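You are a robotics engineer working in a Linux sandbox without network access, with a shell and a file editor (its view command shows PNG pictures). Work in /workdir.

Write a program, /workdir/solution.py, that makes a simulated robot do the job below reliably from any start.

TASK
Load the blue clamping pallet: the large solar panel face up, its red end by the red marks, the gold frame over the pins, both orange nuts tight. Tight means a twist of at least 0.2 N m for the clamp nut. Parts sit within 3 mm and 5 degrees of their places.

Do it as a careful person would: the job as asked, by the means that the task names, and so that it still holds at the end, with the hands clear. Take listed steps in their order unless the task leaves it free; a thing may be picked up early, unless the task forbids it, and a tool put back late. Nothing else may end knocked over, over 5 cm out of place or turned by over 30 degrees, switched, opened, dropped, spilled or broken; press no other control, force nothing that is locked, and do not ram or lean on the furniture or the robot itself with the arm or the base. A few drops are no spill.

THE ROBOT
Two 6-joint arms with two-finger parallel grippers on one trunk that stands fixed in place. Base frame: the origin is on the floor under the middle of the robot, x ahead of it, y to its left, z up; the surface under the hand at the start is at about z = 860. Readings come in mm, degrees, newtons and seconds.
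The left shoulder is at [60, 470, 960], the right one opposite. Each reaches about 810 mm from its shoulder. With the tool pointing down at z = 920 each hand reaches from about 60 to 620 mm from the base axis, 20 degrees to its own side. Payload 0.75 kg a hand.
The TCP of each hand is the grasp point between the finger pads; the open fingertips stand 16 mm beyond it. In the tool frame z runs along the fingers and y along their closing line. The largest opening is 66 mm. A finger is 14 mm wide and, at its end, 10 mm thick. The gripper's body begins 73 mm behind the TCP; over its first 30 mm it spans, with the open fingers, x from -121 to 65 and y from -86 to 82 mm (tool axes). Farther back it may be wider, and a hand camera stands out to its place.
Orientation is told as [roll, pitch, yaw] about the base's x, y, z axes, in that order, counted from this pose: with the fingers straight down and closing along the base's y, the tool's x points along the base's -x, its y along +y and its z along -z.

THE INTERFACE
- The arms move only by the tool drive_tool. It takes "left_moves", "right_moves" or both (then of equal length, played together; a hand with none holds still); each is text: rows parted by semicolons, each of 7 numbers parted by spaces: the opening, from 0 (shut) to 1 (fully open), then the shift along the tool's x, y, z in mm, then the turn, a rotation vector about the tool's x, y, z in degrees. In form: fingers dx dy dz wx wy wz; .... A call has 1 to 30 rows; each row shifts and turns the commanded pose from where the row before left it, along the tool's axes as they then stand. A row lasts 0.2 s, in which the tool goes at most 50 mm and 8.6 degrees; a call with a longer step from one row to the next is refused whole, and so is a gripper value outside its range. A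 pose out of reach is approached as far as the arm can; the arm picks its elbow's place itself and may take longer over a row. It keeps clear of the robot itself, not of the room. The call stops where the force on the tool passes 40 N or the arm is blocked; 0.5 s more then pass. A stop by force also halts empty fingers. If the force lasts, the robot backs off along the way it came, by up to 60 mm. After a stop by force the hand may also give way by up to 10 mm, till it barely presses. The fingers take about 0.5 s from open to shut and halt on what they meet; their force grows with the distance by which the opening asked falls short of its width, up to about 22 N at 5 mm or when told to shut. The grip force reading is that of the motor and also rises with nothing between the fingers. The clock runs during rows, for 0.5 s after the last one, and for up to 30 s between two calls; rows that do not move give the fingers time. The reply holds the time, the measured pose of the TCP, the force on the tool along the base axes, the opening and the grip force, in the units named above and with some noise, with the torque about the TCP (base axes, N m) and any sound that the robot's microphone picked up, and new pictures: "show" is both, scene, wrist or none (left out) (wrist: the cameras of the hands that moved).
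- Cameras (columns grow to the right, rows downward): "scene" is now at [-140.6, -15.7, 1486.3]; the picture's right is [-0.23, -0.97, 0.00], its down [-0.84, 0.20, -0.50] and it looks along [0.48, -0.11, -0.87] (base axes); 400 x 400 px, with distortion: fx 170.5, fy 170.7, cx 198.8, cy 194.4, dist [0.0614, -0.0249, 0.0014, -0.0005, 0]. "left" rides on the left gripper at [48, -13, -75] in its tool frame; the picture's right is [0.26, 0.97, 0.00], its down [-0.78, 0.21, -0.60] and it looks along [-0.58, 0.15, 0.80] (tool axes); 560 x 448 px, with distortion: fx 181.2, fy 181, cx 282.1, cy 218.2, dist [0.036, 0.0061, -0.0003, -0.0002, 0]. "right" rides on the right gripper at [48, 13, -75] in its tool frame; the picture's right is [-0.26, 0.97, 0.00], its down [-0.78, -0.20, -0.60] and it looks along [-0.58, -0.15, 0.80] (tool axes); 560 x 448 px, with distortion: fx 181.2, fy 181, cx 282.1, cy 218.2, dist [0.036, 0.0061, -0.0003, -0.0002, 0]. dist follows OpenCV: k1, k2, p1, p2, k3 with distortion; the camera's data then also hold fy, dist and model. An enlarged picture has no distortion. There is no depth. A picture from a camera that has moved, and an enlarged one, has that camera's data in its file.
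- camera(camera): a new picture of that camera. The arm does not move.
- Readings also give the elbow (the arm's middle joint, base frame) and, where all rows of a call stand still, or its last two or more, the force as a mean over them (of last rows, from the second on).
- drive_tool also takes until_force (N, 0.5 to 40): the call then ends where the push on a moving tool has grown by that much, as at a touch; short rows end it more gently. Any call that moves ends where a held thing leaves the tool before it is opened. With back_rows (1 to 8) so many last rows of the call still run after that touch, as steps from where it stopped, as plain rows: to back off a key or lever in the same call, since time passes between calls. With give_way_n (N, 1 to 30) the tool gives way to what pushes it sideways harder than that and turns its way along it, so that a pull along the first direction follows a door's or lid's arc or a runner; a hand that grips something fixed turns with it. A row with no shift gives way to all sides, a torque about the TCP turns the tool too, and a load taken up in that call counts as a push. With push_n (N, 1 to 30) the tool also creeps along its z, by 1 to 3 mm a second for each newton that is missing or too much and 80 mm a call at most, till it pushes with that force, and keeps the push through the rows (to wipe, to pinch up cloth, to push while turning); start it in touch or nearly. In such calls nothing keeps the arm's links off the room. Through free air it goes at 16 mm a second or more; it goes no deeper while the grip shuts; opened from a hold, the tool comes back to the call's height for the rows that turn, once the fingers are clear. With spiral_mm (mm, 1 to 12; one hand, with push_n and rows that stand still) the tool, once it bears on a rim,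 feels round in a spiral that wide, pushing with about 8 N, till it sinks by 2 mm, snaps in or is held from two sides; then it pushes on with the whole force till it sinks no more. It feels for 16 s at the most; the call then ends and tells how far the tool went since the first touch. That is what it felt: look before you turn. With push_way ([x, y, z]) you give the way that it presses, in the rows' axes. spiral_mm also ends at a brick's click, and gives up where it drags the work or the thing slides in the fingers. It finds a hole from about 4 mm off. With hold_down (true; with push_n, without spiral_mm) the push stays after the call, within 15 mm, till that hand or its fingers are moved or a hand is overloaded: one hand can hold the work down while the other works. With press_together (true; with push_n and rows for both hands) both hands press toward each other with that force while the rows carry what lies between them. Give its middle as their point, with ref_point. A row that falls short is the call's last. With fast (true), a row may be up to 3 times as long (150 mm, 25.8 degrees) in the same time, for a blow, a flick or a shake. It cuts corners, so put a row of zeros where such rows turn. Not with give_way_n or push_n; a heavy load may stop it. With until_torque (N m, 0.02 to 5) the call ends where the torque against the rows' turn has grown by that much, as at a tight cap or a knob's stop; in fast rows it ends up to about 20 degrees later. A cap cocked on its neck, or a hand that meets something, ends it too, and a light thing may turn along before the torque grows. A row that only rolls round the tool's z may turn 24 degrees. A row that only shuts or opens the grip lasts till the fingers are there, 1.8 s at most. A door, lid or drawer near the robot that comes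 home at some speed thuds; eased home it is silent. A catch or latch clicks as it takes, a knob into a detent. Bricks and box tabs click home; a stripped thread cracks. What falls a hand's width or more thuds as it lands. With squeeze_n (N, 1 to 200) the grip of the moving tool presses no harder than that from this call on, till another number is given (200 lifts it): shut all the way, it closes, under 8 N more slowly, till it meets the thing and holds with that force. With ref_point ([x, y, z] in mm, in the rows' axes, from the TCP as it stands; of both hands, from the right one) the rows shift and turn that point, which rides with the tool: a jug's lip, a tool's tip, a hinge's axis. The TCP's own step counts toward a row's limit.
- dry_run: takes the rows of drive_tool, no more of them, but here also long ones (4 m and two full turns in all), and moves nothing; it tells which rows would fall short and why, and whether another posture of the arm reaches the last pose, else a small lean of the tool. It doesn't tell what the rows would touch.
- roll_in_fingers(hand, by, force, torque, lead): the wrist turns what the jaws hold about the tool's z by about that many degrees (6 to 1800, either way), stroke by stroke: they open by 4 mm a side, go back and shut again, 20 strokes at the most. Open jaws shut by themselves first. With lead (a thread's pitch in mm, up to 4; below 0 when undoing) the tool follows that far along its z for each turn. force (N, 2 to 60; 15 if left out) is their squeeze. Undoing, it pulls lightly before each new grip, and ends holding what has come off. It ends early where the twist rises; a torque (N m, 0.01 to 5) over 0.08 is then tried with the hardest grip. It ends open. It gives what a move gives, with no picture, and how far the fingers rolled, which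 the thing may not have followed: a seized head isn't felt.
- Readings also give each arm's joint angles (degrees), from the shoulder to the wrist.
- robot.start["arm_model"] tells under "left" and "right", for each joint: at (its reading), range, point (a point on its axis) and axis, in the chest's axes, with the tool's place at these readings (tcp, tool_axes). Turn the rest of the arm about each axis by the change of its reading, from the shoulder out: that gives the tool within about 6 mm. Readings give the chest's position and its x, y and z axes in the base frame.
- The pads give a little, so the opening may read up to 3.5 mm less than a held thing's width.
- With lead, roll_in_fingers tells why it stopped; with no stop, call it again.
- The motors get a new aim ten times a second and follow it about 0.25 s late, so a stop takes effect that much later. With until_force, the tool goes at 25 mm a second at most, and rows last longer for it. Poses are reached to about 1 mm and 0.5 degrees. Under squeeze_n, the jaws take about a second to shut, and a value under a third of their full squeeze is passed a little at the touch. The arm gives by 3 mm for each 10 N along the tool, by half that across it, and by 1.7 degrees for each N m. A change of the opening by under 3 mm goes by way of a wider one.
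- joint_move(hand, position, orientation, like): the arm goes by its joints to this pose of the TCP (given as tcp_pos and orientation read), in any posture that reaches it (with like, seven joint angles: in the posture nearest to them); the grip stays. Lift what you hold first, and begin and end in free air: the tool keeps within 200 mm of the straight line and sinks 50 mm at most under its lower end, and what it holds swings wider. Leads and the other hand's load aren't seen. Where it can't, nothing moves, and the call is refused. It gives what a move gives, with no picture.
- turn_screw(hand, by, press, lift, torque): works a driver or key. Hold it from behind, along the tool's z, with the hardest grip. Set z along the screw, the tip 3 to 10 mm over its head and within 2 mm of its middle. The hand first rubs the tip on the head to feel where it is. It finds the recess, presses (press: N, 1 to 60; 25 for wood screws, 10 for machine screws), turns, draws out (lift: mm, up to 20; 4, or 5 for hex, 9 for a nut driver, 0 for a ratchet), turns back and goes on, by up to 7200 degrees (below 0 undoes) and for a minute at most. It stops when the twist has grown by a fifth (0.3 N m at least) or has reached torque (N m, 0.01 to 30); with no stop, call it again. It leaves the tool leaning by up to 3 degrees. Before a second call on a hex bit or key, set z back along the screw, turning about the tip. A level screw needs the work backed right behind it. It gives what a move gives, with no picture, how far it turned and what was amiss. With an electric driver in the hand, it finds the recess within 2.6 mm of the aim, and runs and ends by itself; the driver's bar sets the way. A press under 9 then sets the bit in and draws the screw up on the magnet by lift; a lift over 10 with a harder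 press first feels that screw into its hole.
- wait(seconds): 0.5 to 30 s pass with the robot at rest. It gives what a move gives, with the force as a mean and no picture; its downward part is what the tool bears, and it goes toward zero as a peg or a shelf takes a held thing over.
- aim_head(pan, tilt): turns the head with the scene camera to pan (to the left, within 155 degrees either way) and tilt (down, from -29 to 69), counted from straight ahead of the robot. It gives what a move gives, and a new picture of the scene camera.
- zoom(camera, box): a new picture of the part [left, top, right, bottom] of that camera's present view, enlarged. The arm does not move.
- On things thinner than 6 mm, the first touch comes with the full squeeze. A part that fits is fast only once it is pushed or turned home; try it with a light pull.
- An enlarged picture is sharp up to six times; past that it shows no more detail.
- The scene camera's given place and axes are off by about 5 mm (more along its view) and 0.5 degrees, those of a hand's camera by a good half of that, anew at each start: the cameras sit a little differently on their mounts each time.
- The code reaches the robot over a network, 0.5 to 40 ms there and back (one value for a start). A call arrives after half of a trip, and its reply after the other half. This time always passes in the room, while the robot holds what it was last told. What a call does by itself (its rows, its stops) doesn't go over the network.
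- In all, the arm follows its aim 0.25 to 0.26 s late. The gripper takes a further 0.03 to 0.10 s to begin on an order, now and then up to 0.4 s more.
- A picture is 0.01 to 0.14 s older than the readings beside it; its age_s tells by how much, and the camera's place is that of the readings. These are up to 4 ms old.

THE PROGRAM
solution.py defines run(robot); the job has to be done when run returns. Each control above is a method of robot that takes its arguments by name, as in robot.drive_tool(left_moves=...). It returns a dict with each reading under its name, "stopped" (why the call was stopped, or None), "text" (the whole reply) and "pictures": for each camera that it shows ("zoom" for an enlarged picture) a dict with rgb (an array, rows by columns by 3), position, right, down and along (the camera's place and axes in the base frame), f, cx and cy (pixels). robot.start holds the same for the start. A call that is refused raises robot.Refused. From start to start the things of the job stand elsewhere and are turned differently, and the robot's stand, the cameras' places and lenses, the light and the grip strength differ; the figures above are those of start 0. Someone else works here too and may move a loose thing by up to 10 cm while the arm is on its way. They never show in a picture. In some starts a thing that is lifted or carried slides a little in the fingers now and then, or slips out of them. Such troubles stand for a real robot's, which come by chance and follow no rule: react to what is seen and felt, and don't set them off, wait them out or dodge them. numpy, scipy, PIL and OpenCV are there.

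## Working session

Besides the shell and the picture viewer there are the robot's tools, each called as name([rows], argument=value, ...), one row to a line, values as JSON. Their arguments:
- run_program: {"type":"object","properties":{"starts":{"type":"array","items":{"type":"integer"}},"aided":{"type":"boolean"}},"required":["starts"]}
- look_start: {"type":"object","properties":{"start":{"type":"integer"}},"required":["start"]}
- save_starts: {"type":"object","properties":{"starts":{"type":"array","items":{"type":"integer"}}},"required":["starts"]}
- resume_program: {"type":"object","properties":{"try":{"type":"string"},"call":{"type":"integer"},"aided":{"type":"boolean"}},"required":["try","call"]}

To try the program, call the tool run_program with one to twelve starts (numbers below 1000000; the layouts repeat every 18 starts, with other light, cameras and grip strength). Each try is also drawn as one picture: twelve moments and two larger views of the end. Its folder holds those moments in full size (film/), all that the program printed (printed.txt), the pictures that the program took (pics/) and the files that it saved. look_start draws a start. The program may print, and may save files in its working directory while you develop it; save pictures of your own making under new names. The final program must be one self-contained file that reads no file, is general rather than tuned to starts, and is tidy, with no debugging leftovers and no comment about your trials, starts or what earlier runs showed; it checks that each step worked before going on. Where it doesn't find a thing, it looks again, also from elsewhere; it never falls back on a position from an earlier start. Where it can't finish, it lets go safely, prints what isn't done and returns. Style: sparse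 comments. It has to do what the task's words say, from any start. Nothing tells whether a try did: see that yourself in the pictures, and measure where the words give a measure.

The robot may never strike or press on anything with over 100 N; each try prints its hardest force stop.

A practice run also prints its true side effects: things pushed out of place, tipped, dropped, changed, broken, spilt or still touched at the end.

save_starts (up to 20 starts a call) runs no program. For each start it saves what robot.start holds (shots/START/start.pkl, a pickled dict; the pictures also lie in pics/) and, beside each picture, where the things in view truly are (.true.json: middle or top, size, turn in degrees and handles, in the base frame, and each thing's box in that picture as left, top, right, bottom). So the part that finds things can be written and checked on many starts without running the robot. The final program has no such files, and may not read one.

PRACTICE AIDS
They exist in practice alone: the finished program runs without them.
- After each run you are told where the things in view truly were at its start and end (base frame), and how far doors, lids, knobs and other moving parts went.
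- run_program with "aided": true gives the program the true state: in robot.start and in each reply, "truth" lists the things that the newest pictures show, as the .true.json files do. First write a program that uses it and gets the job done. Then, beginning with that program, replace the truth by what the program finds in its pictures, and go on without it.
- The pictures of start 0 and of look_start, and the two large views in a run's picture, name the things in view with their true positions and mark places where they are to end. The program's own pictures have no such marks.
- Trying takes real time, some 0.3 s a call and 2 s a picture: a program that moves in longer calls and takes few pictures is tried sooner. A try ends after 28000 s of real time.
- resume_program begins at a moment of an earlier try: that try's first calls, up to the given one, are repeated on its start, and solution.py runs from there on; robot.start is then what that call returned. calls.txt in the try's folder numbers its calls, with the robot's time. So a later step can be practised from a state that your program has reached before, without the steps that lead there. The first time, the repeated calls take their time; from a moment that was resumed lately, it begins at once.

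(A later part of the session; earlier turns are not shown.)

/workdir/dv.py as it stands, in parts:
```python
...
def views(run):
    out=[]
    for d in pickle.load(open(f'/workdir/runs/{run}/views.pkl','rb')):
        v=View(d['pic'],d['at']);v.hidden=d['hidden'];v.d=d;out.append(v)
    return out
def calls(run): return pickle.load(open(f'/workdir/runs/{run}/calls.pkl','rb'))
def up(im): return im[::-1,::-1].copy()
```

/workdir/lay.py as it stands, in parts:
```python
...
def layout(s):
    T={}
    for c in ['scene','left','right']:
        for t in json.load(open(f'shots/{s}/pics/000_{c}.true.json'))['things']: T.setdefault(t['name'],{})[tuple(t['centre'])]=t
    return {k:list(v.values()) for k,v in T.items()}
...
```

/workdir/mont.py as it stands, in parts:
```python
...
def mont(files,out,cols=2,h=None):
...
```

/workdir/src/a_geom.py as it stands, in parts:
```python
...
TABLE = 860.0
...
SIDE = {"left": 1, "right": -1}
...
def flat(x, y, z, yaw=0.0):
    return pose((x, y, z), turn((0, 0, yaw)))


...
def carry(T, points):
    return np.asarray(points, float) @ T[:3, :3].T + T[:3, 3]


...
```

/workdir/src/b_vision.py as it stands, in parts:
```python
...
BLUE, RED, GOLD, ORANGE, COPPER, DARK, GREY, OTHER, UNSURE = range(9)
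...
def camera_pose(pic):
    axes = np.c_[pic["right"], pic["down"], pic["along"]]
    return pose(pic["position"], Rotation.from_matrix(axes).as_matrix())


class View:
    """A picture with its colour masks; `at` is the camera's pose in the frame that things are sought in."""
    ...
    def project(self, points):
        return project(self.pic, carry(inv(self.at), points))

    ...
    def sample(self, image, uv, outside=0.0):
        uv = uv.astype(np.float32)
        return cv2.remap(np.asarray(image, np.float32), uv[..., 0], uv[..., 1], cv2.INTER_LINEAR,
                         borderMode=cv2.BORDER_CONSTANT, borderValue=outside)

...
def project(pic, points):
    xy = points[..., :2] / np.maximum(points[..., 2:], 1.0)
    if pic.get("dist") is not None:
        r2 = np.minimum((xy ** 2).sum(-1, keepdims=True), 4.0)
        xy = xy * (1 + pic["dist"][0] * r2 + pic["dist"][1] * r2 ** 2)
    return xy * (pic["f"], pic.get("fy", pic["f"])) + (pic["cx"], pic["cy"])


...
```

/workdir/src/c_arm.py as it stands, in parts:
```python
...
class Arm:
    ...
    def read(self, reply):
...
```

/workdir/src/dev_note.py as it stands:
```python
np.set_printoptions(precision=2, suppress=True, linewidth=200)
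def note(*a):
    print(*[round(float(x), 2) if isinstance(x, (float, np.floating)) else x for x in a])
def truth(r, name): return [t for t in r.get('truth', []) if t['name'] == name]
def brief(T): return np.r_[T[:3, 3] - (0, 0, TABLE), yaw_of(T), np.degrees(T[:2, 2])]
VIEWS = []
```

```bash
cd /workdir && cat lay.py tab.py mont.py src/exp.py; python3 tab.py 2>/dev/null | head -150; ls start0/pics shots/0 shots/0/pics
```

```text
exec(open('dv.py').read())
from scipy.optimize import minimize
def layout(s):
    T={}
    for c in ['scene','left','right']:
        for t in json.load(open(f'shots/{s}/pics/000_{c}.true.json'))['things']: T.setdefault(t['name'],{})[tuple(t['centre'])]=t
    return {k:list(v.values()) for k,v in T.items()}
def height(p):
    x,y=np.abs(p[:,0]),np.abs(p[:,1])
    return np.where((x<70)&(y>22)&(y<28),14,np.where((x<75)&(y<50),4,0))
G=np.array([(x,y,0) for x in np.linspace(-40,40,81) for y in np.linspace(-25,25,51)])
def panel_in_board(L):
    p=L['large solar panel'][0];b=L['ribbed parts board'][0];B=flat(*b['centre'][:2],860,b['yaw'])
    P=inv(B)@flat(*p['centre'],p['yaw']);best=None
    for a in range(0,360,3):
        R=turn(p['tilt']*np.array([np.cos(np.radians(a)),np.sin(np.radians(a)),0]));T=pose(P[:3,3],R@P[:3,:3]);T=pose(P[:3,3],turn((0,0,yaw_of(P)-yaw_of(T)))@T[:3,:3])@pose((0,0,-1.5))
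        q=carry(T,G);d=(height(q)-q[:,2]).max()
        if best is None or d<best[0]: best=(d,T)
    return B,shifted(best[1],(0,0,best[0])),best[0]
if __name__=='__main__':
  ims=[]
  for s in range(18):
    L=layout(s)
    if 'ribbed parts board' not in L: continue
    B,T,d=panel_in_board(L)
    out=[]
    for x in (-30,-20,-10,0,10,20,30):
        deep=[]
        for sd in (1,-1):
            f=np.array([(x+a,sd*b,0) for a in np.linspace(-8,8,9) for b in np.linspace(25,38,14)]);q=carry(T,f)
            deep.append(3-(height(q)-q[:,2]).max())
        out.append(min(deep))
    print(s,np.r_[T[:3,3],yaw_of(T),np.degrees(T[2,:2])].round(0),round(d,1),'bite',np.array(out).round(1))
import json,pickle,glob,sys
for s in range(18):
    T={}
    for c in ['scene','left','right']:
        for t in json.load(open(f'shots/{s}/pics/000_{c}.true.json'))['things']:
            T[(t['name'],tuple(t['centre']))]=t
    d=pickle.load(open(f'shots/{s}/start.pkl','rb'))
    print('==',s,d['left_tcp_pos'],d['right_tcp_pos'],d['head pan, tilt'],d['pictures']['scene']['position'], d['chest position'])
    for k,t in sorted(T.items()):
        if any(w in k[0] for w in ['clamp ','clamping','solar','board','stop button']) and 'switch' not in k[0]:
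            print('  ',k[0],t['centre'],t.get('size'),t.get('yaw'),t.get('tilt'),t.get('foot_top_z'))
    print('   others:',sorted(set(k[0] for k in T if not any(w in k[0] for w in ['clamp','solar','board','button','switch']))))
import sys,cv2,numpy as np
def mont(files,out,cols=2,h=None):
    ims=[cv2.imread(f) if isinstance(f,str) else f for f in files]
    if h: ims=[cv2.resize(i,(int(i.shape[1]*h/i.shape[0]),h),interpolation=cv2.INTER_AREA if h<i.shape[0] else cv2.INTER_CUBIC) for i in ims]
    H=max(i.shape[0] for i in ims);W=max(i.shape[1] for i in ims)
    rows=(len(ims)+cols-1)//cols
    o=np.zeros((rows*H,cols*W,3),np.uint8)
    for k,i in enumerate(ims):
        o[k//cols*H:k//cols*H+i.shape[0],k%cols*W:k%cols*W+i.shape[1]]=i
    cv2.imwrite(out,o)
if __name__=='__main__':
    mont(sys.argv[4:],sys.argv[1],int(sys.argv[2]),int(sys.argv[3]) or None)
def lean_pose(p, yaw, lean, roll=0):
    return pose(p, turn((0, 0, yaw)) @ turn((0, -lean, 0)) @ turn((roll, 0, 0)) @ DOWN) @ pose((0, 0, -TIP))
def run(robot):
    arms = {h: Arm(robot, h) for h in SIDE}
    arms["left"].move(upright(300, 440, 1080, -20))
    a = arms["right"]
    t = truth(robot.start, "large solar panel")[0]
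    p = truth(robot.start, "clamping pallet")[0]
    P = flat(*p["centre"][:2], TABLE, p["yaw"])
    a.move(upright(360, -250, 1080, 20)); a.find_camera()
    def cal(P, first=False):
        if first:
            v = a.view(); sc, T = search([v], PALLET, (P[0, 3] - 40, P[0, 3] + 40, P[1, 3] - 40, P[1, 3] + 40), TABLE)[0]
            P = Fit([v], PALLET, T).T
        f = Fit([a.view(carry(P, PALLET.corners))], PALLET, P)
        T = a.learn(f.T, TABLE); print("pallet", round(f.share, 2), brief(f.T), a.offsets); return T
    a.move(upright(P[0, 3] - 20, P[1, 3] - 30, 980, 60)); P = cal(P, True)
    def touch(stop=14, step=1.5):
        out = []
        for k in range(35):
            a.send([shifted(a.aim, (0, 0, -step))])
            out.append((carry(a.at, (0, 0, TIP))[2] - TABLE, a.force[2]))
            if k > 3 and a.force[2] > stop: break
        print(" ".join("%.1f/%.0f" % o for o in out[-5:]))
    for roll in (0, 20, -20):
        T = lean_pose(carry(P, (-10, 0, 40)), yaw_of(P), 0, roll)
        a.move(shifted(T, (0, 0, 20)), T); a.fingers(6); P = cal(P)
        T = lean_pose(carry(P, (-10, 0, 32)), yaw_of(P), 0, roll)
        for _ in range(7): print("   ", a.lack(T)); a.nudge(T)
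        touch(); P = cal(P); note("roll", roll, a.width, carry(inv(P) @ a.at, (0, 0, TIP)), np.degrees((inv(P) @ a.at)[:2, 2]))
        a.move(shifted(a.at, (0, 0, 30)))
    a.fingers(66); a.move(upright(*t["centre"][:2], 950, t["yaw"]))
    def panel():
        v = a.view(); sc, T = search([v], PANEL, (260, 420, -360, -200), TABLE + 5)[0]; T = Fit([v], PANEL, T, (15, 15, 15, 12, 12, 8)).T
        f = Fit([a.view(carry(T, PANEL.corners))], PANEL, T, (15, 15, 15, 12, 12, 8)); note("panel", f.share, brief(f.T)); return f.T
    S = panel(); a.fingers(0)
    T = S @ lean_pose((0, 0, 13), 0, 0)
    a.move(T)
    for _ in range(3): a.nudge(T)
    touch(10, 1)
    way = unit(S[:3, 2] * (1, 1, 0))
    for k in range(10):
        a.send([shifted(a.aim, 2.5 * way - (0, 0, 0.3))]); note(a.at[:3, 3], a.force)
    a.move(shifted(a.at, (0, 0, 60))); a.fingers(66); panel()
== 0 [260.7, 127.7, 1073.6] [312.4, -165.3, 1072.2] [-13.3, 60.2] [-140.6  -15.7 1486.3] [-0.9, -0.6, 959.6]
   clamp frame [420.0, 52.0, 864.0] [148.0, 56.0, 8.0] -8.0 0 [860.0, 868.0]
   clamp nut [434.0, 196.0, 867.0] [25.0, 25.0, 14.0] -55.0 0 [860.0, 874.0]
   clamp nut [450.0, 145.0, 867.0] [25.0, 25.0, 14.0] 6.0 0 [860.0, 874.0]
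   clamping pallet [358.0, -75.0, 878.0] [156.0, 85.0, 36.0] 7.0 0 [860.0, 896.0]
   emergency stop button [575.0, -130.0, 939.0] None None None None
   large solar panel [311.0, -206.0, 875.0] [80.0, 50.0, 3.0] -82.0 22 [862.0, 889.0]
   ribbed parts board [338.0, -259.0, 867.0] [150.0, 100.0, 14.0] -92.0 0 [860.0, 874.0]
   others: ['antistatic brush', 'ink pad', 'rubber stamp', 'wiping sponge']
== 1 [299.6, 190.5, 1137.1] [274.5, -93.9, 1114.5] [8.5, 52.3] [-130.8   11.4 1496.3] [-0.5, 0.4, 960.1]
   clamp frame [551.0, 50.0, 864.0] [148.0, 56.0, 8.0] 79.0 0 [860.0, 868.0]
   clamp nut [447.0, 208.0, 867.0] [25.0, 25.0, 14.0] -37.0 0 [860.0, 874.0]
   clamp nut [573.0, 273.0, 867.0] [25.0, 25.0, 14.0] -64.0 0 [860.0, 874.0]
   clamping pallet [426.0, 39.0, 878.0] [156.0, 85.0, 36.0] -78.0 0 [860.0, 896.0]
   emergency stop button [675.0, -30.0, 939.0] None None None None
   large solar panel [403.0, -198.0, 872.0] [80.0, 50.0, 3.0] 76.0 19 [860.0, 884.0]
   ribbed parts board [453.0, -185.0, 867.0] [150.0, 100.0, 14.0] -116.0 0 [860.0, 874.0]
   others: ['wiping sponge']
== 2 [277.2, 220.4, 1139.4] [280.0, -69.8, 1071.7] [1.4, 53.2] [-130.9    1.9 1495.1] [-0.8, 0.7, 959.4]
   clamp frame [350.0, 107.0, 864.0] [148.0, 56.0, 8.0] 71.0 0 [860.0, 868.0]
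   clamp nut [343.0, 241.0, 867.0] [25.0, 25.0, 14.0] 117.0 0 [860.0, 874.0]
   clamp nut [410.0, 249.0, 867.0] [25.0, 25.0, 14.0] -102.0 0 [860.0, 874.0]
   clamping pallet [501.0, 54.0, 878.0] [156.0, 85.0, 36.0] 81.0 0 [860.0, 896.0]
   emergency stop button [625.0, -30.0, 939.0] None None None None
   large solar panel [494.0, -188.0, 864.0] [80.0, 50.0, 3.0] 20.0 3 [860.0, 868.0]
   ribbed parts board [407.0, -216.0, 867.0] [150.0, 100.0, 14.0] -83.0 0 [860.0, 874.0]
   others: ['ink pad', 'rubber stamp', 'wiping sponge']
== 3 [262.8, 121.4, 1072.7] [275.6, -93.7, 1071.3] [-10.8, 48.8] [-128.   -15.1 1501.1] [-0.8, 0.7, 960.4]
   clamp frame [411.0, 69.0, 864.0] [148.0, 56.0, 8.0] -11.0 0 [860.0, 868.0]
   clamp nut [395.0, 197.0, 867.0] [25.0, 25.0, 14.0] 176.0 0 [860.0, 874.0]
   clamp nut [461.0, 155.0, 867.0] [25.0, 25.0, 14.0] -3.0 0 [860.0, 874.0]
   clamping pallet [373.0, -68.0, 878.0] [156.0, 85.0, 36.0] 17.0 0 [860.0, 896.0]
   emergency stop button [575.0, -130.0, 939.0] None None None None
   large solar panel [308.0, -323.0, 875.0] [80.0, 50.0, 3.0] 61.0 13 [865.0, 886.0]
   ribbed parts board [331.0, -283.0, 867.0] [150.0, 100.0, 14.0] -92.0 0 [860.0, 874.0]
   others: ['ink pad', 'rubber stamp', 'wiping sponge']
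== 4 [296.6, 192.8, 1102.7] [275.6, -87.2, 1073.0] [-0.2, 38.6] [-1.1830e+02 -4.0000e-01  1.5163e+03] [-0.8, -0.1, 959.9]
   clamp frame [565.0, 171.0, 864.0] [148.0, 56.0, 8.0] 179.0 0 [860.0, 868.0]
   clamp nut [423.0, 270.0, 867.0] [25.0, 25.0, 14.0] -144.0 0 [860.0, 874.0]
   clamp nut [489.0, 254.0, 867.0] [25.0, 25.0, 14.0] 125.0 0 [860.0, 874.0]
   clamping pallet [552.0, -3.0, 878.0] [156.0, 85.0, 36.0] -124.0 0 [860.0, 896.0]
   large solar panel [457.0, -212.0, 871.0] [80.0, 50.0, 3.0] -21.0 12 [860.0, 883.0]
   ribbed parts board [504.0, -215.0, 867.0] [150.0, 100.0, 14.0] -88.0 0 [860.0, 874.0]
   others: []
== 5 [388.4, 309.5, 1073.1] [288.8, -23.7, 1071.3] [10.9, 53.5] [-132.7   14.3 1494.7] [-0.0, -0.8, 959.3]
   clamp frame [425.0, 211.0, 864.0] [148.0, 56.0, 8.0] 174.0 0 [860.0, 868.0]
   clamp nut [287.0, 230.0, 867.0] [25.0, 25.0, 14.0] 169.0 0 [860.0, 874.0]
   clamp nut [333.0, 290.0, 867.0] [25.0, 25.0, 14.0] 87.0 0 [860.0, 874.0]
   clamping pallet [332.0, 39.0, 878.0] [156.0, 85.0, 36.0] -114.0 0 [860.0, 896.0]
   emergency stop button [575.0, -30.0, 939.0] None None None None
   large solar panel [338.0, -197.0, 869.0] [80.0, 50.0, 3.0] 114.0 14 [860.0, 879.0]
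   ribbed parts board [393.0, -202.0, 867.0] [150.0, 100.0, 14.0] -78.0 0 [860.0, 874.0]
   others: ['ink pad', 'rubber stamp', 'wiping sponge']
== 6 [311.8, 281.2, 1156.2] [289.4, -24.4, 1072.0] [0.9, 62.9] [-1.4210e+02  1.1000e+00  1.4831e+03] [-0.8, -0.7, 961.0]
   clamp frame [446.0, 162.0, 864.0] [148.0, 56.0, 8.0] 88.0 0 [860.0, 868.0]
   clamp nut [288.0, 258.0, 867.0] [25.0, 25.0, 14.0] 15.0 0 [860.0, 874.0]
   clamp nut [382.0, 231.0, 867.0] [25.0, 25.0, 14.0] 74.0 0 [860.0, 874.0]
   clamping pallet [336.0, 29.0, 878.0] [156.0, 85.0, 36.0] 105.0 0 [860.0, 896.0]
   emergency stop button [575.0, -80.0, 939.0] None None None None
   large solar panel [383.0, -160.0, 875.0] [80.0, 50.0, 3.0] 35.0 0 [874.0, 877.0]
   ribbed parts board [362.0, -202.0, 867.0] [150.0, 100.0, 14.0] -101.0 0 [860.0, 874.0]
   others: ['ink pad', 'rubber stamp', 'wiping sponge']
== 7 [393.6, 292.3, 1073.0] [277.2, -85.8, 1099.9] [-1.1, 52.3] [-130.1   -1.5 1496.2] [-0.1, 0.0, 959.8]
   clamp frame [399.0, 165.0, 864.0] [148.0, 56.0, 8.0] -12.0 0 [860.0, 868.0]
   clamp nut [346.0, 281.0, 867.0] [25.0, 25.0, 14.0] 21.0 0 [860.0, 874.0]
   clamp nut [409.0, 273.0, 867.0] [25.0, 25.0, 14.0] 26.0 0 [860.0, 874.0]
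   clamping pallet [323.0, -24.0, 878.0] [156.0, 85.0, 36.0] -77.0 0 [860.0, 896.0]
   emergency stop button [575.0, -80.0, 939.0] None None None None
   large solar panel [471.0, -213.0, 861.0] [80.0, 50.0, 3.0] -93.0 0 [860.0, 863.0]
   ribbed parts board [360.0, -210.0, 867.0] [150.0, 100.0, 14.0] -90.0 0 [860.0, 874.0]
   others: ['ink pad', 'rubber stamp', 'wiping sponge']
== 8 [265.8, 117.8, 1123.6] [268.8, -109.4, 1071.1] [-6.9, 57.0] [-135.6   -8.6 1490.1] [-0.1, -0.0, 960.4]
   clamp frame [508.0, 84.0, 864.0] [148.0, 56.0, 8.0] -9.0 0 [860.0, 868.0]
   clamp nut [445.0, 210.0, 867.0] [25.0, 25.0, 14.0] 85.0 0 [860.0, 874.0]
   clamp nut [551.0, 226.0, 867.0] [25.0, 25.0, 14.0] -142.0 0 [860.0, 874.0]
   clamping pallet [471.0, -78.0, 878.0] [156.0, 85.0, 36.0] -103.0 0 [860.0, 896.0]
   emergency stop button [675.0, -130.0, 939.0] None None None None
   large solar panel [449.0, -280.0, 869.0] [80.0, 50.0, 3.0] 99.0 13 [860.0, 878.0]
   ribbed parts board [513.0, -289.0, 867.0] [150.0, 100.0, 14.0] -67.0 0 [860.0, 874.0]
   others: ['wiping sponge']
== 9 [315.4, 274.8, 1103.8] [286.2, -32.4, 1073.5] [8.0, 39.5] [-119.8   12.2 1514.7] [1.0, -0.5, 960.6]
   clamp frame [478.0, 246.0, 864.0] [148.0, 56.0, 8.0] 16.0 0 [860.0, 868.0]
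   clamp nut [399.0, 375.0, 867.0] [25.0, 25.0, 14.0] -143.0 0 [860.0, 874.0]
   clamp nut [494.0, 444.0, 867.0] [25.0, 25.0, 14.0] 171.0 0 [860.0, 874.0]
   clamping pallet [474.0, 65.0, 878.0] [156.0, 85.0, 36.0] 15.0 0 [860.0, 896.0]
   emergency stop button [675.0, 20.0, 939.0] None None None None
   large solar panel [428.0, -95.0, 871.0] [80.0, 50.0, 3.0] -149.0 12 [860.0, 881.0]
   ribbed parts board [492.0, -122.0, 867.0] [150.0, 100.0, 14.0] -71.0 0 [860.0, 874.0]
   others: ['ink pad', 'rubber stamp', 'wiping sponge']
== 10 [406.4, 368.6, 1105.0] [288.3, -32.7, 1072.2] [8.4, 44.8] [-124.    12.4 1506.8] [-0.2, -0.1, 958.8]
   clamp frame [450.0, 203.0, 864.0] [148.0, 56.0, 8.0] 1.0 0 [860.0, 868.0]
   clamp nut [335.0, 314.0, 867.0] [25.0, 25.0, 14.0] 50.0 0 [860.0, 874.0]
   clamp nut [400.0, 368.0, 867.0] [25.0, 25.0, 14.0] -64.0 0 [860.0, 874.0]
   clamping pallet [418.0, 18.0, 878.0] [156.0, 85.0, 36.0] -40.0 0 [860.0, 896.0]
   emergency stop button [625.0, -30.0, 939.0] None None None None
   large solar panel [527.0, -206.0, 861.0] [80.0, 50.0, 3.0] 85.0 0 [860.0, 863.0]
   ribbed parts board [410.0, -160.0, 867.0] [150.0, 100.0, 14.0] -90.0 0 [860.0, 874.0]
   others: ['ink pad', 'rubber stamp', 'wiping sponge']
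== 11 [277.1, 219.6, 1130.0] [289.4, -13.0, 1071.4] [0.6, 58.9] [-1.3720e+02  7.0000e-01  1.4878e+03] [-0.3, -0.3, 960.3]
   clamp frame [397.0, 192.0, 864.0] [148.0, 56.0, 8.0] -4.0 0 [860.0, 868.0]
   clamp nut [343.0, 325.0, 867.0] [25.0, 25.0, 14.0] 64.0 0 [860.0, 874.0]
   clamp nut [396.0, 259.0, 867.0] [25.0, 25.0, 14.0] -177.0 0 [860.0, 874.0]
   clamping pallet [377.0, 45.0, 878.0] [156.0, 85.0, 36.0] -86.0 0 [860.0, 896.0]
   emergency stop button [625.0, -30.0, 939.0] None None None None
   large solar panel [382.0, -181.0, 865.0] [80.0, 50.0, 3.0] 126.0 4 [860.0, 869.0]
   ribbed parts board [454.0, -143.0, 867.0] [150.0, 100.0, 14.0] -88.0 0 [860.0, 874.0]
   others: ['ink pad', 'rubber stamp', 'wiping sponge']
== 12 [299.6, 190.0, 1113.6] [288.2, -38.8, 1070.9] [-0.1, 55.0] [-1.3290e+02 -1.0000e-01  1.4927e+03] [0.6, -0.2, 961.4]
   clamp frame [417.0, 184.0, 864.0] [148.0, 56.0, 8.0] 149.0 0 [860.0, 868.0]
   clamp nut [294.0, 137.0, 867.0] [25.0, 25.0, 14.0] -153.0 0 [860.0, 874.0]
   clamp nut [304.0, 218.0, 867.0] [25.0, 25.0, 14.0] 65.0 0 [860.0, 874.0]
   clamping pallet [407.0, 51.0, 878.0] [156.0, 85.0, 36.0] -176.0 0 [860.0, 896.0]
   emergency stop button [575.0, 20.0, 939.0] None None None None
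   large solar panel [281.0, -129.0, 864.0] [80.0, 50.0, 3.0] -149.0 4 [860.0, 869.0]
   ribbed parts board [362.0, -121.0, 867.0] [150.0, 100.0, 14.0] -84.0 0 [860.0, 874.0]
   others: ['ink pad', 'rubber stamp', 'wiping sponge']
== 13 [305.1, 180.8, 1105.2] [274.3, -93.3, 1072.4] [-3.4, 56.9] [-135.2   -4.2 1490.2] [0.2, 1.2, 960.4]
   clamp frame [369.0, 163.0, 864.0] [148.0, 56.0, 8.0] 166.0 0 [860.0, 868.0]
   clamp nut [354.0, 253.0, 867.0] [25.0, 25.0, 14.0] -78.0 0 [860.0, 874.0]
   clamp nut [446.0, 257.0, 867.0] [25.0, 25.0, 14.0] -7.0 0 [860.0, 874.0]
   clamping pallet [373.0, -23.0, 878.0] [156.0, 85.0, 36.0] -39.0 0 [860.0, 896.0]
   emergency stop button [575.0, -80.0, 939.0] None None None None
   large solar panel [379.0, -253.0, 875.0] [80.0, 50.0, 3.0] -50.0 0 [874.0, 877.0]
   ribbed parts board [394.0, -236.0, 867.0] [150.0, 100.0, 14.0] -85.0 0 [860.0, 874.0]
   others: ['ink pad', 'rubber stamp', 'wiping sponge']
== 14 [333.2, 254.1, 1073.9] [288.7, -29.9, 1071.6] [0.0, 51.9] [-1.2960e+02  1.0000e-01  1.4967e+03] [0.8, 0.5, 959.9]
   clamp frame [356.0, 230.0, 864.0] [148.0, 56.0, 8.0] -130.0 0 [860.0, 868.0]
   clamp nut [454.0, 384.0, 867.0] [25.0, 25.0, 14.0] 73.0 0 [860.0, 874.0]
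   clamp nut [466.0, 239.0, 867.0] [25.0, 25.0, 14.0] -75.0 0 [860.0, 874.0]
   clamping pallet [389.0, 36.0, 878.0] [156.0, 85.0, 36.0] 106.0 0 [860.0, 896.0]
   emergency stop button [575.0, -30.0, 939.0] None None None None
   large solar panel [399.0, -192.0, 864.0] [80.0, 50.0, 3.0] -99.0 5 [860.0, 869.0]
   ribbed parts board [325.0, -190.0, 867.0] [150.0, 100.0, 14.0] -83.0 0 [860.0, 874.0]
   others: ['ink pad', 'rubber stamp', 'wiping sponge']
== 15 [310.6, 167.1, 1072.8] [281.0, -69.6, 1097.0] [-9.7, 50.3] [-128.5  -13.4 1498.2] [0.1, 0.3, 959.1]
   clamp frame [386.0, 104.0, 864.0] [148.0, 56.0, 8.0] 14.0 0 [860.0, 868.0]
   clamp nut [265.0, 230.0, 867.0] [25.0, 25.0, 14.0] 162.0 0 [860.0, 874.0]
   clamp nut [455.0, 251.0, 867.0] [25.0, 25.0, 14.0] 51.0 0 [860.0, 874.0]
   clamping pallet [401.0, -69.0, 878.0] [156.0, 85.0, 36.0] 64.0 0 [860.0, 896.0]
   emergency stop button [575.0, -130.0, 939.0] None None None None
   large solar panel [340.0, -280.0, 866.0] [80.0, 50.0, 3.0] 66.0 9 [860.0, 871.0]
   ribbed parts board [393.0, -298.0, 867.0] [150.0, 100.0, 14.0] -114.0 0 [860.0, 874.0]
   others: ['ink pad', 'wiping sponge']
== 16 [293.0, 300.3, 1151.5] [396.4, -470.4, 1036.4] [10.4, 38.8] [-119.9   16.  1515.9] [0.4, -0.4, 959.8]
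   clamp frame [351.0, 278.0, 864.0] [148.0, 56.0, 8.0] 160.0 0 [860.0, 868.0]
   clamp nut [372.0, 414.0, 867.0] [25.0, 25.0, 14.0] 83.0 0 [860.0, 874.0]
   clamp nut [475.0, 316.0, 867.0] [25.0, 25.0, 14.0] -120.0 0 [860.0, 874.0]
   clamping pallet [376.0, 121.0, 878.0] [156.0, 85.0, 36.0] -148.0 0 [860.0, 896.0]
   emergency stop button [575.0, 20.0, 939.0] None None None None
   large solar panel [400.0, -38.0, 869.0] [80.0, 50.0, 3.0] -92.0 11 [860.0, 879.0]
shots/0:
pics
start.pkl

shots/0/pics:
000_left.json
000_left.png
000_left.true.json
000_right.json
000_right.png
000_right.true.json
000_scene.json
000_scene.png
000_scene.true.json

start0/pics:
000_left.json
000_left.png
000_right.json
000_right.png
000_scene.json
000_scene.png
```

View /workdir/start0/pics/000_scene.png

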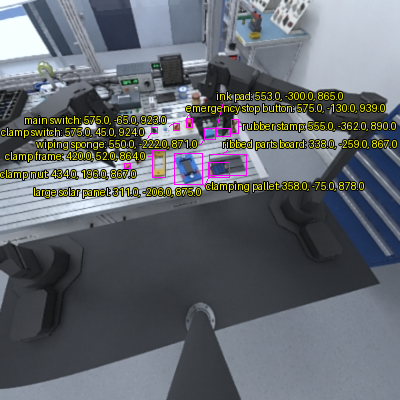

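```bash
cd /workdir && cat > map.py <<'EOF'
exec(open('lay.py').read().split("if __name__")[0])
def draw_layout(s,extra=None):
    L=layout(s);im=np.full((330,560,3),255,np.uint8)
    def px(p): p=np.atleast_2d(p);return np.c_[280-p[:,1]*.55,330-(p[:,0]-180)*.55].round().astype(np.int32)
    for h in SIDE:
        a=np.linspace(-np.pi/2,np.pi/2,90)
        for r in (560,590): cv2.polylines(im,[px(np.c_[60+r*np.cos(a),470*SIDE[h]+r*np.sin(a)])],False,(200,200,200),1)
    col={'clamp frame':(0,180,220),'clamp nut':(0,100,255),'clamping pallet':(255,0,0),'large solar panel':(100,0,100),'ribbed parts board':(90,90,90)}
    for k,v in L.items():
        for t in v:
            c=t.get('centre');sz=t.get('size') or [14,14,1]
            T=flat(c[0],c[1],0,t.get('yaw') or 0)
            q=carry(T,[(sz[0]/2*i,sz[1]/2*j,0) for i,j in((1,1),(1,-1),(-1,-1),(-1,1))])
            cv2.polylines(im,[px(q)],True,col.get(k,(0,150,0)),1)
            if k in('clamping pallet','large solar panel','clamp frame'): cv2.line(im,tuple(px(T[:3,3])[0]),tuple(px(carry(T,(sz[0]/2,0,0)))[0]),col[k],1)
    if extra: extra(im,px)
    cv2.putText(im,str(s),(5,20),0,.7,(0,0,0),2)
    return im
if __name__=='__main__':
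    mont([draw_layout(s) for s in range(18)],'tmp/map.png',3)
EOF
python3 map.py; python3 lay.py
```

```text
0 [-52. -28.  14.  10.   4.  21.] 0.4 bite [0.6 1.2 1.9 2.5 3.2 3.8 4.1]
1 [  34.  -39.   11. -168.   -4.  -18.] 0.1 bite [ 3.1  2.4  1.7  1.   0.3 -0.3 -1. ]
2 [-17.  90.   2. 103.  -3.   0.] -0.4 bite [2.9 5.7 5.2 4.7 4.1 3.6 3.1]
3 [ 41. -22.  14. 153.  -6.  11.] 0.5 bite [ 9.   6.6  5.6  4.6  3.5 -7.5 -8.3]
4 [ -5. -47.  10.  67.  11.   5.] 0.6 bite [2.7 4.7 6.6 3.1 3.1 3.4 3. ]
5 [ -16.  -52.    8. -168.   -3.  -14.] 0.4 bite [3.1 2.6 2.1 1.6 1.1 0.6 0.1]
6 [-45.  13.  14. 136.   0.   0.] 0.5 bite [ 3.  3.  3.  3. 13. 13. 13.]
7 [  3. 111.   0.  -3.   0.   0.] 0.5 bite [3. 3. 3. 3. 3. 3. 3.]
8 [-33. -55.   8. 166.   3. -13.] 0.2 bite [0.4 1.  1.5 2.1 2.6 3.1 3.4]
9 [-46. -51.   9. -78. -12.   2.] -0.4 bite [3.5 2.9 2.9 8.1 7.2 5.2 3.1]
10 [ 46. 117.   0. 175.   0.   0.] 0.5 bite [3. 3. 3. 3. 3. 3. 3.]
11 [  35.  -73.    3. -146.   -2.   -4.] -0.7 bite [-5.3 -5.1  3.4  3.1  2.8  2.5  2.2]
12 [ -1. -81.   3. -65.  -4.   0.] 0.3 bite [3.4 3.1 3.1 5.2 4.5 3.8 3.1]
13 [ 16. -16.  14.  35.   0.   0.] 0.5 bite [13. 13. 13. 13.  3.  3.  3.]
14 [ 11.  73.   3. -16.   1.  -5.] 0.1 bite [ 1.9  2.   2.1  2.2  2.3  2.4 -4.8]
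15 [  5. -56.   4. 180.   0.  -9.] -0.6 bite [-2.7 -2.7 -2.7 -2.7 -2.7 -2.7 -2.7]
16 [-31.  61.   8. -33.   5.  -9.] 0.4 bite [1.  2.  3.  3.6 3.5 3.4 3.4]
```

View /workdir/tmp/map.png

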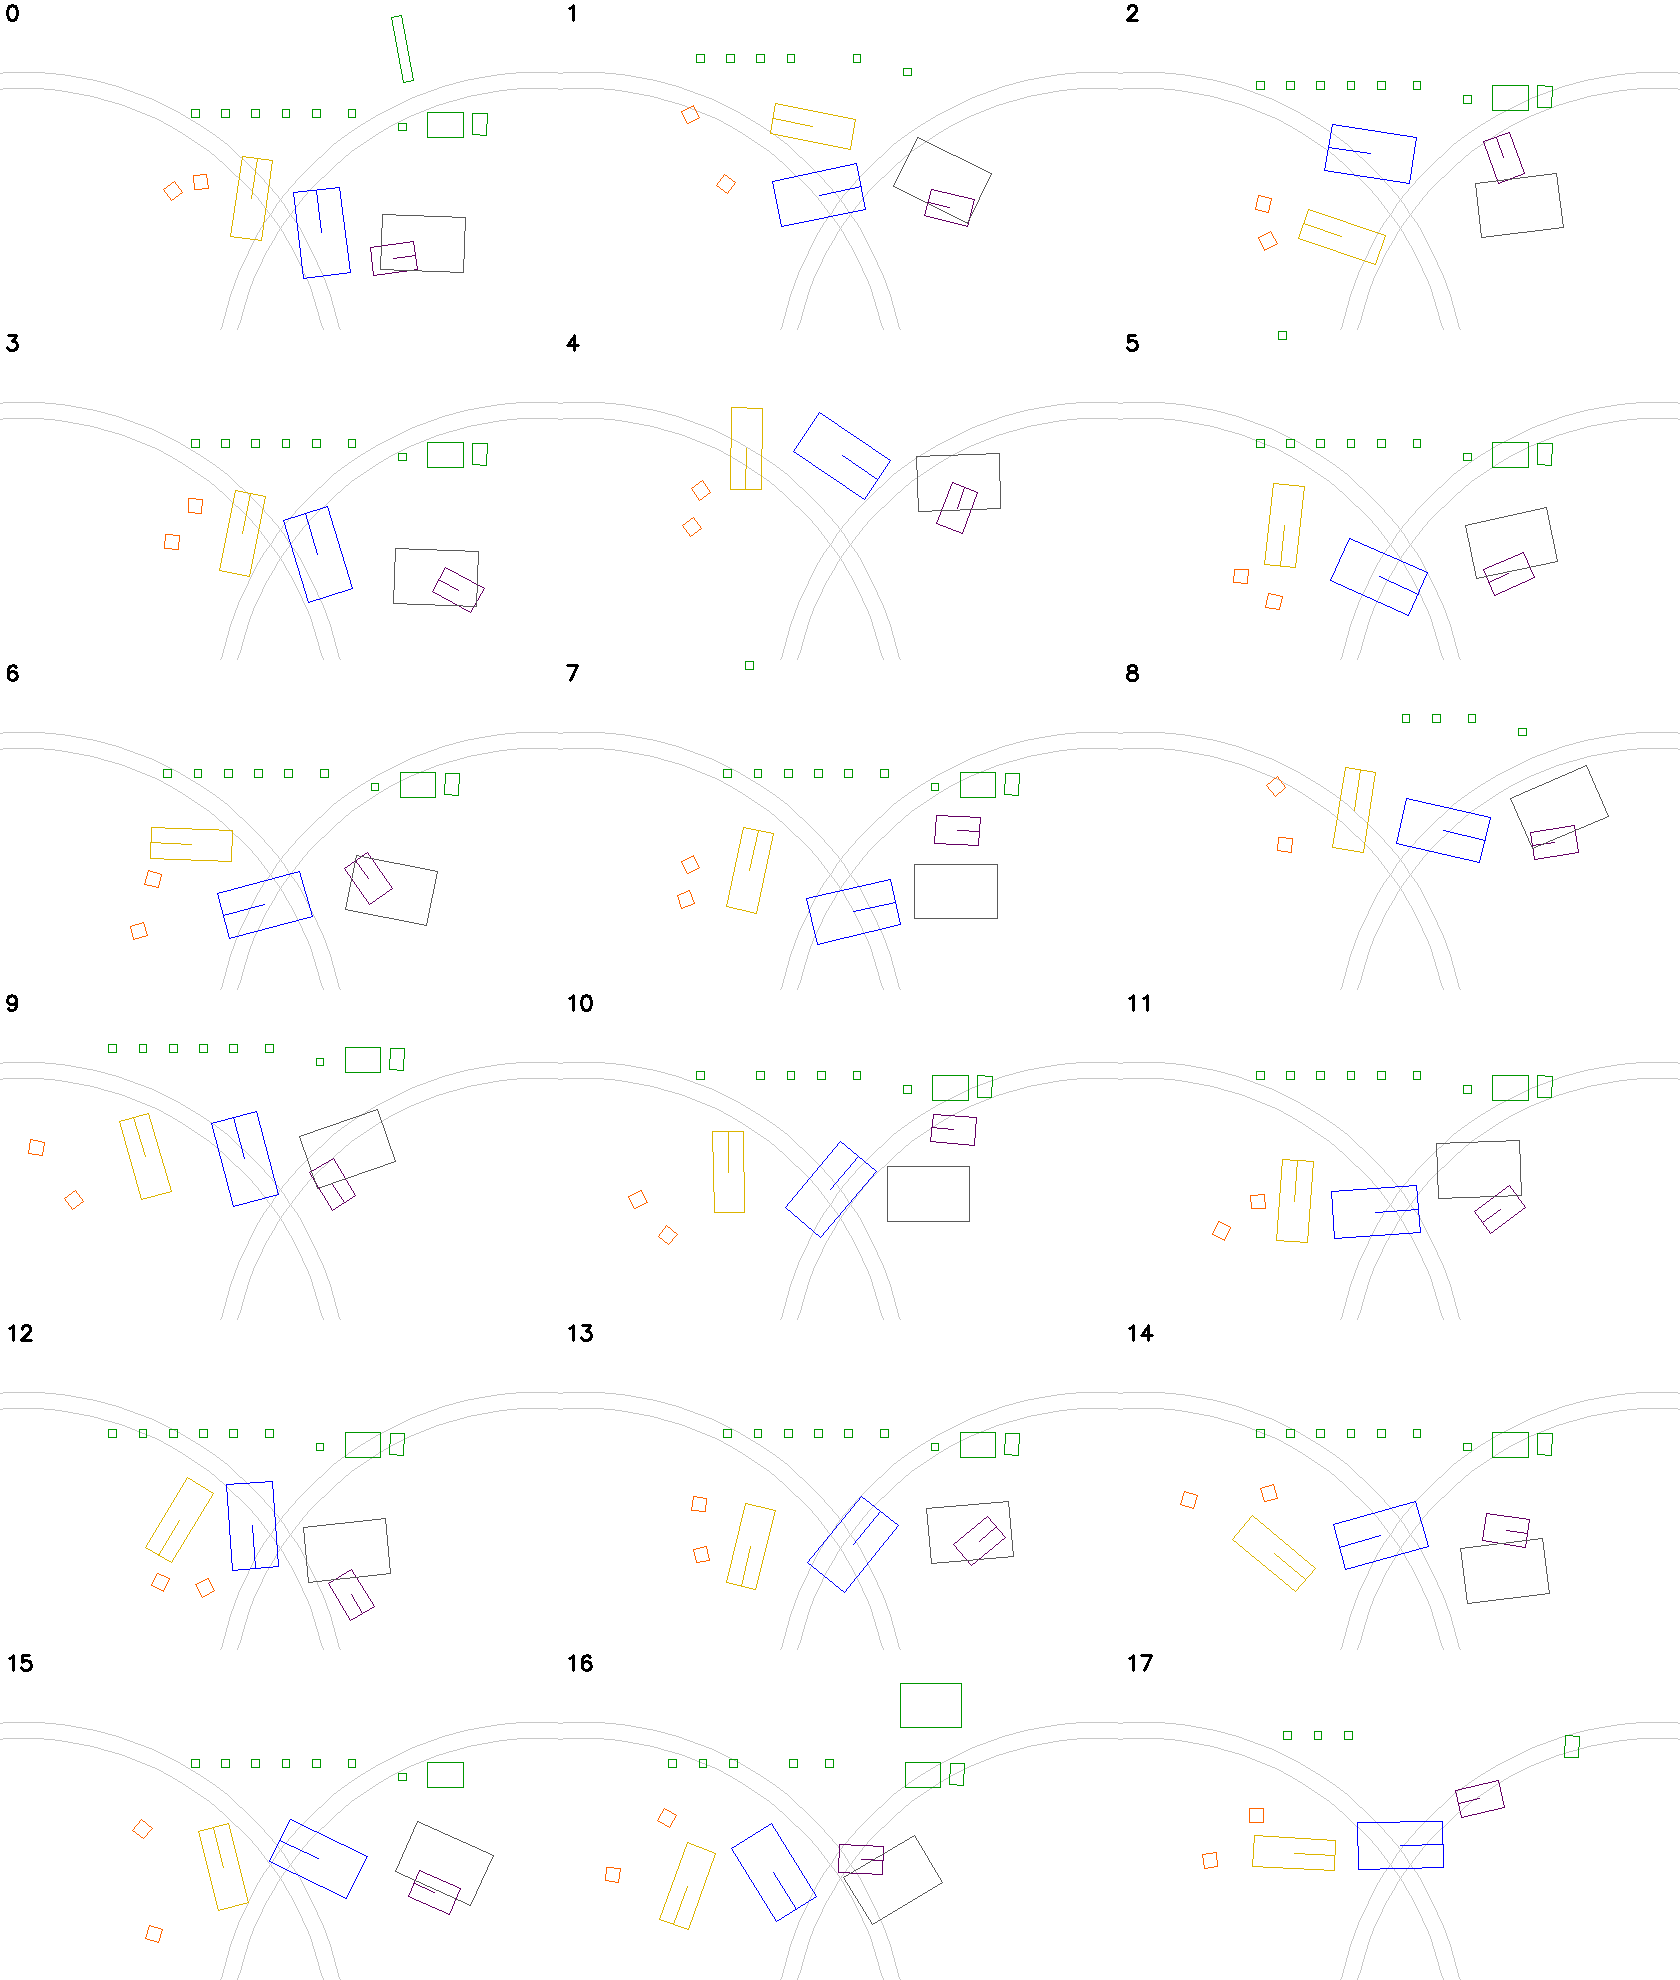

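```bash
cd /workdir && cat > sv.py <<'EOF'
exec(open('dv.py').read())
ims=[]
for s in (0,1,4,9,15,16):
    c=calls(f'010_start{s}')
    pics=[r['pictures']['zoom'] for n,k,r in c if n=='zoom' and k['camera']=='scene']
    vs=[View(p,camera_pose(p)) for p in pics]
    xs,ys=np.arange(760,180,-1.5),np.arange(560,-460,-1.5)
    g=np.stack(np.meshgrid(xs,ys,[TABLE],indexing='ij'),-1)[:,:,0]
    acc=0;n=0
    for v in vs:
        uv=v.project(g);w=1-v.sample(v.hidden,uv,1.0);acc=acc+v.sample(v.rgb,uv)*w[...,None];n=n+w
    ims.append(np.clip(acc/np.maximum(n,1)[...,None],0,255)[...,::-1].astype(np.uint8))
    print(s,[p['rgb'].shape for p in pics],[round(p['f']) for p in pics],[k for n,k,r in c if n=='zoom' and k['camera']=='scene'])
mont(ims,'tmp/sv.png',2)
EOF
python3 sv.py
```

```text
0 [(400, 400, 3), (400, 400, 3), (400, 400, 3)] [680, 744, 661] [{'camera': 'scene', 'box': [212, 145, 313, 246]}, {'camera': 'scene', 'box': [148, 150, 240, 242]}, {'camera': 'scene', 'box': [75, 144, 178, 248]}]
1 [(400, 400, 3), (400, 400, 3), (400, 400, 3)] [683, 742, 664] [{'camera': 'scene', 'box': [212, 146, 313, 246]}, {'camera': 'scene', 'box': [148, 150, 240, 241]}, {'camera': 'scene', 'box': [76, 144, 179, 247]}]
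4 [(400, 400, 3), (400, 400, 3), (400, 400, 3)] [696, 758, 679] [{'camera': 'scene', 'box': [216, 136, 336, 256]}, {'camera': 'scene', 'box': [138, 141, 248, 250]}, {'camera': 'scene', 'box': [49, 134, 173, 257]}]
9 [(400, 400, 3), (400, 400, 3), (400, 400, 3)] [686, 742, 674] [{'camera': 'scene', 'box': [213, 143, 318, 248]}, {'camera': 'scene', 'box': [146, 147, 242, 244]}, {'camera': 'scene', 'box': [69, 142, 177, 249]}]
15 [(400, 400, 3), (400, 400, 3), (400, 400, 3)] [690, 751, 673] [{'camera': 'scene', 'box': [214, 140, 324, 250]}, {'camera': 'scene', 'box': [143, 145, 244, 246]}, {'camera': 'scene', 'box': [62, 139, 175, 252]}]
16 [(400, 400, 3), (400, 400, 3), (400, 400, 3)] [684, 746, 672] [{'camera': 'scene', 'box': [213, 143, 319, 249]}, {'camera': 'scene', 'box': [145, 147, 242, 244]}, {'camera': 'scene', 'box': [68, 142, 177, 250]}]
```

View /workdir/tmp/sv.png

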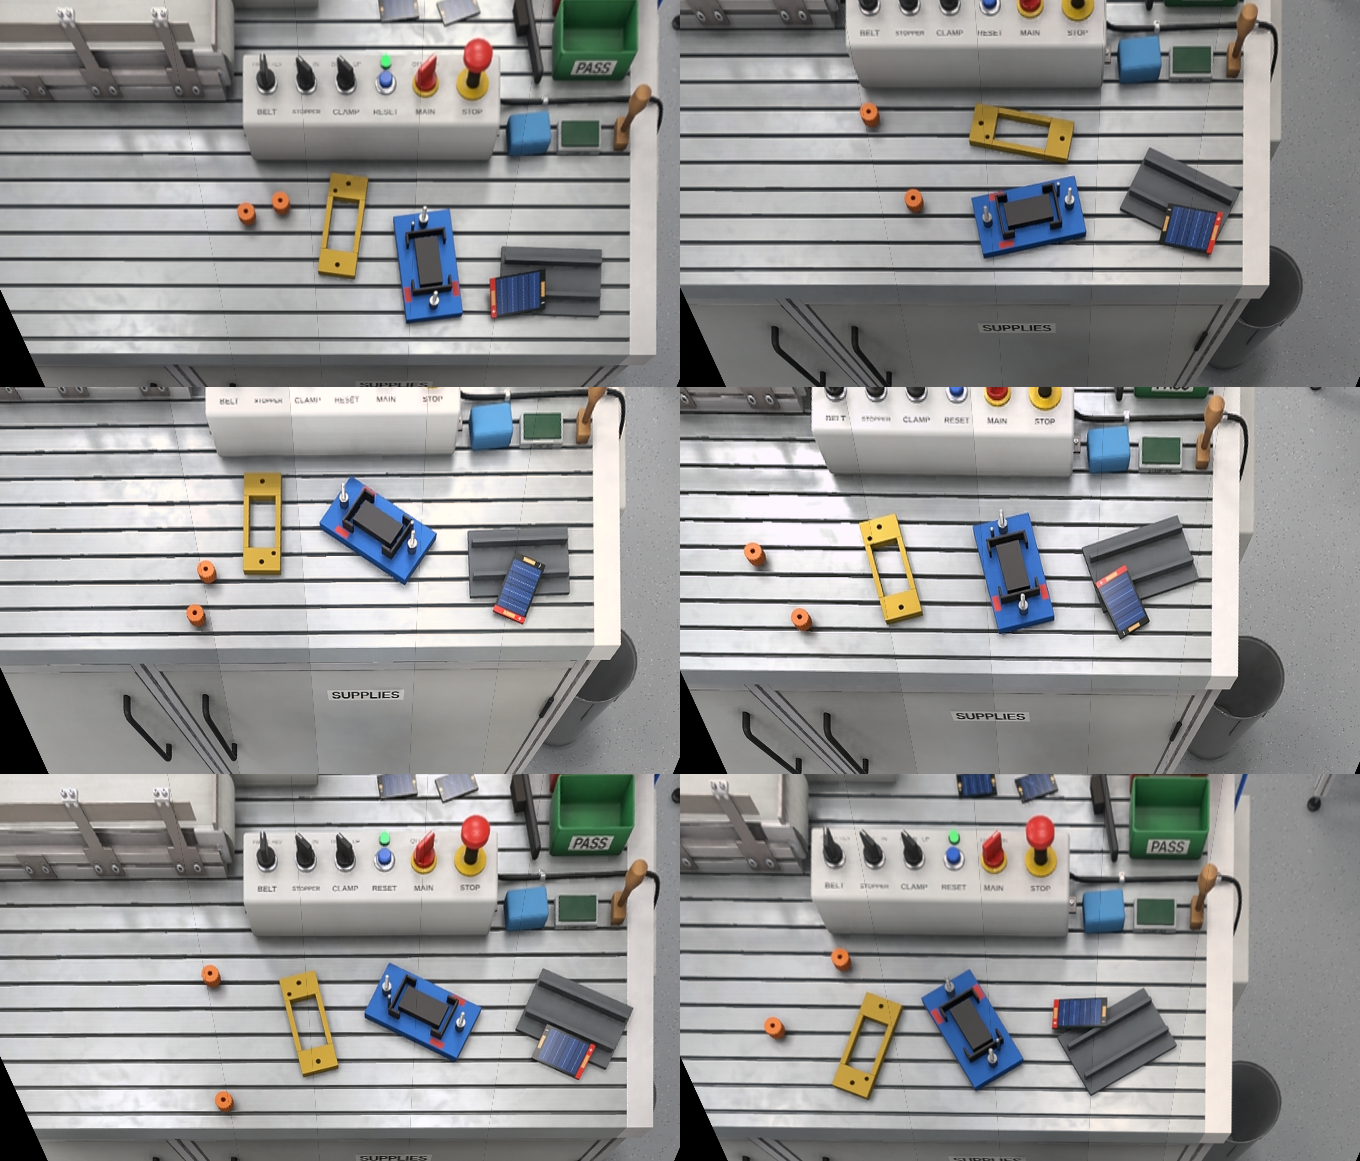

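```bash
cd /workdir && cat refine.py; cat > t3.py <<'EOF'
exec(open('dv.py').read())
d=pickle.load(open('shots/0/start.pkl','rb'))
print(d['arm_model']['left'])
ims=[]
for run in ('009_start5','009_start6'):
    vs=views(run)
    for k,v in enumerate(vs):
        fr=v.masks[ORANGE].mean()
        if fr>0.03: print(run,k,fr,v.d['tool'][:3,3],v.pic['f'],v.d['w']);ims.append(up(v.pic['rgb'][...,::-1]))
mont(ims[:6],'tmp/a.png',3)
EOF
python3 t3.py
```

```text
exec(open('dv.py').read())
from scipy.optimize import least_squares
def refine(data,shape,params):
    ms=[(v,T,*match_edges(v,shape,T,5)) for v,T in data]
    ms=[(v,T,p[np.isfinite(o)],uv[np.isfinite(o)],n[np.isfinite(o)]) for v,T,p,uv,n,o in ms]
    def field(p,ax,val,sym):
        D=np.zeros_like(p);m=np.abs((np.abs(p[:,ax]) if sym else p[:,ax])-val)<.11 if ax==2 else np.abs((np.abs(p[:,ax]) if sym else p[:,ax])-val)<1e-6
        D[m,ax]=np.sign(p[m,ax]) if sym else 1;return D
    F=[np.array([field(m[2],*q) for q in params]) for m in ms]
    n=len(params)
    def res(x):
        return np.concatenate([((v.project(carry(T@twist(x[n+1+6*k:n+7+6*k]),p+np.tensordot(x[:n],F[k],1)))-uv)*nn).sum(1)+x[n] for k,(v,T,p,uv,nn) in enumerate(ms)]+[x[:n]*.3])
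    r=least_squares(res,np.zeros(n+1+6*len(ms)),loss='cauchy',f_scale=.5)
    for q,d,c in zip(params,r.x,sum((np.abs(f).sum((1,2)) for f in F))): print(q,'->',round(q[1]+d,2),int(c),end='; ')
    print('bias px',r.x[n],'med',np.median(np.abs(r.fun)))
if __name__=='__main__':
  M={'right':pose((45.8,9.6,-73.5),nominal_mount('right')[:3,:3]),'left':pose((41.8,-16.4,-78),nominal_mount('left')[:3,:3])}
  L=pickle.load(open('runs/005_start0/log.pkl','rb'))
  def prep(ids,sh,c):
    D=[]
    for i in ids:
        l=L[i];tool=camera_pose(l['pic'])@inv(nominal_mount(l['h']));v=View(l['pic'],tool@M[l['h']]);hide_fingers(v,tool,l['w'])
        sc,T=search([v],sh,(c[0]-30,c[0]+30,c[1]-30,c[1]+30),TABLE)[0];D.append((v,Fit([v],sh,T).T))
    return D
  refine(prep((1,5,9,13,17,21),PALLET,(358,-75)),PALLET,[(0,34,1),(1,17,1),(2,18,0),(2,0,0),(0,-52.5,0),(0,-30.3,0),(1,31.3,1),(1,40.9,1),(0,41,1),(0,44,1),(1,29,1),(1,26,1),(0,26,1),(1,42.5,1)])
  refine(prep((24,25,26,27,29),FRAME,(420,52)),FRAME,[(0,39.75,1),(1,20.5,1),(2,0,0),(1,28,1)])Traceback (most recent call last):
  File "/workdir/t3.py", line 3, in <module>
    print(d['arm_model']['left'])
          ~^^^^^^^^^^^^^
KeyError: 'arm_model'
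```

View /workdir/tmp/a.png

```text
The path /workdir/tmp/a.png does not exist. Please provide a valid path.
```

```bash
cd /workdir && sed -i "s#^d=pickle.load.*#d=calls('010_start0')[0][2]#" t3.py && python3 t3.py
```

```text
{'at': [59.65, 7.83, 0.0, 77.64, -0.05, 95.19, 59.52], 'range': [[-175.0, 175.0], [-104.0, 70.0], [0.0, 0.0], [2.0, 178.0], [-175.0, 175.0], [-105.0, 126.0], [-175.0, 175.0]], 'point': [[60.0, 470.0, -48.1], [60.0, 470.0, 0.0], [60.0, 470.0, 0.0], [110.5, 383.8, 289.1], [211.2, 211.8, 304.9], [261.6, 125.7, 312.8], [261.0, 126.8, 208.0]], 'axis': [[0.0, 0.0, -1.0], [0.863, 0.5053, 0.0], [0.0, 0.0, 0.0], [0.863, 0.5053, 0.0], [-0.5037, 0.8603, -0.079], [0.8629, 0.5053, 0.0009], [0.0051, -0.0104, 0.9999]], 'slides': [False, False, False, False, False, False, False], 'tcp': [260.6, 127.8, 113.0], 'tool_axes': [[-1.0, 0.0014, 0.0043], [0.0014, 0.9999, 0.0104], [-0.0043, 0.0104, -0.9999]]}Traceback (most recent call last):
  File "/workdir/t3.py", line 6, in <module>
    vs=views(run)
  File "<string>", line 20, in views
FileNotFoundError: [Errno 2] No such file or directory: '/workdir/runs/009_start5/views.pkl'
```

View /workdir/tmp/a.png

```text
The path /workdir/tmp/a.png does not exist. Please provide a valid path.
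```

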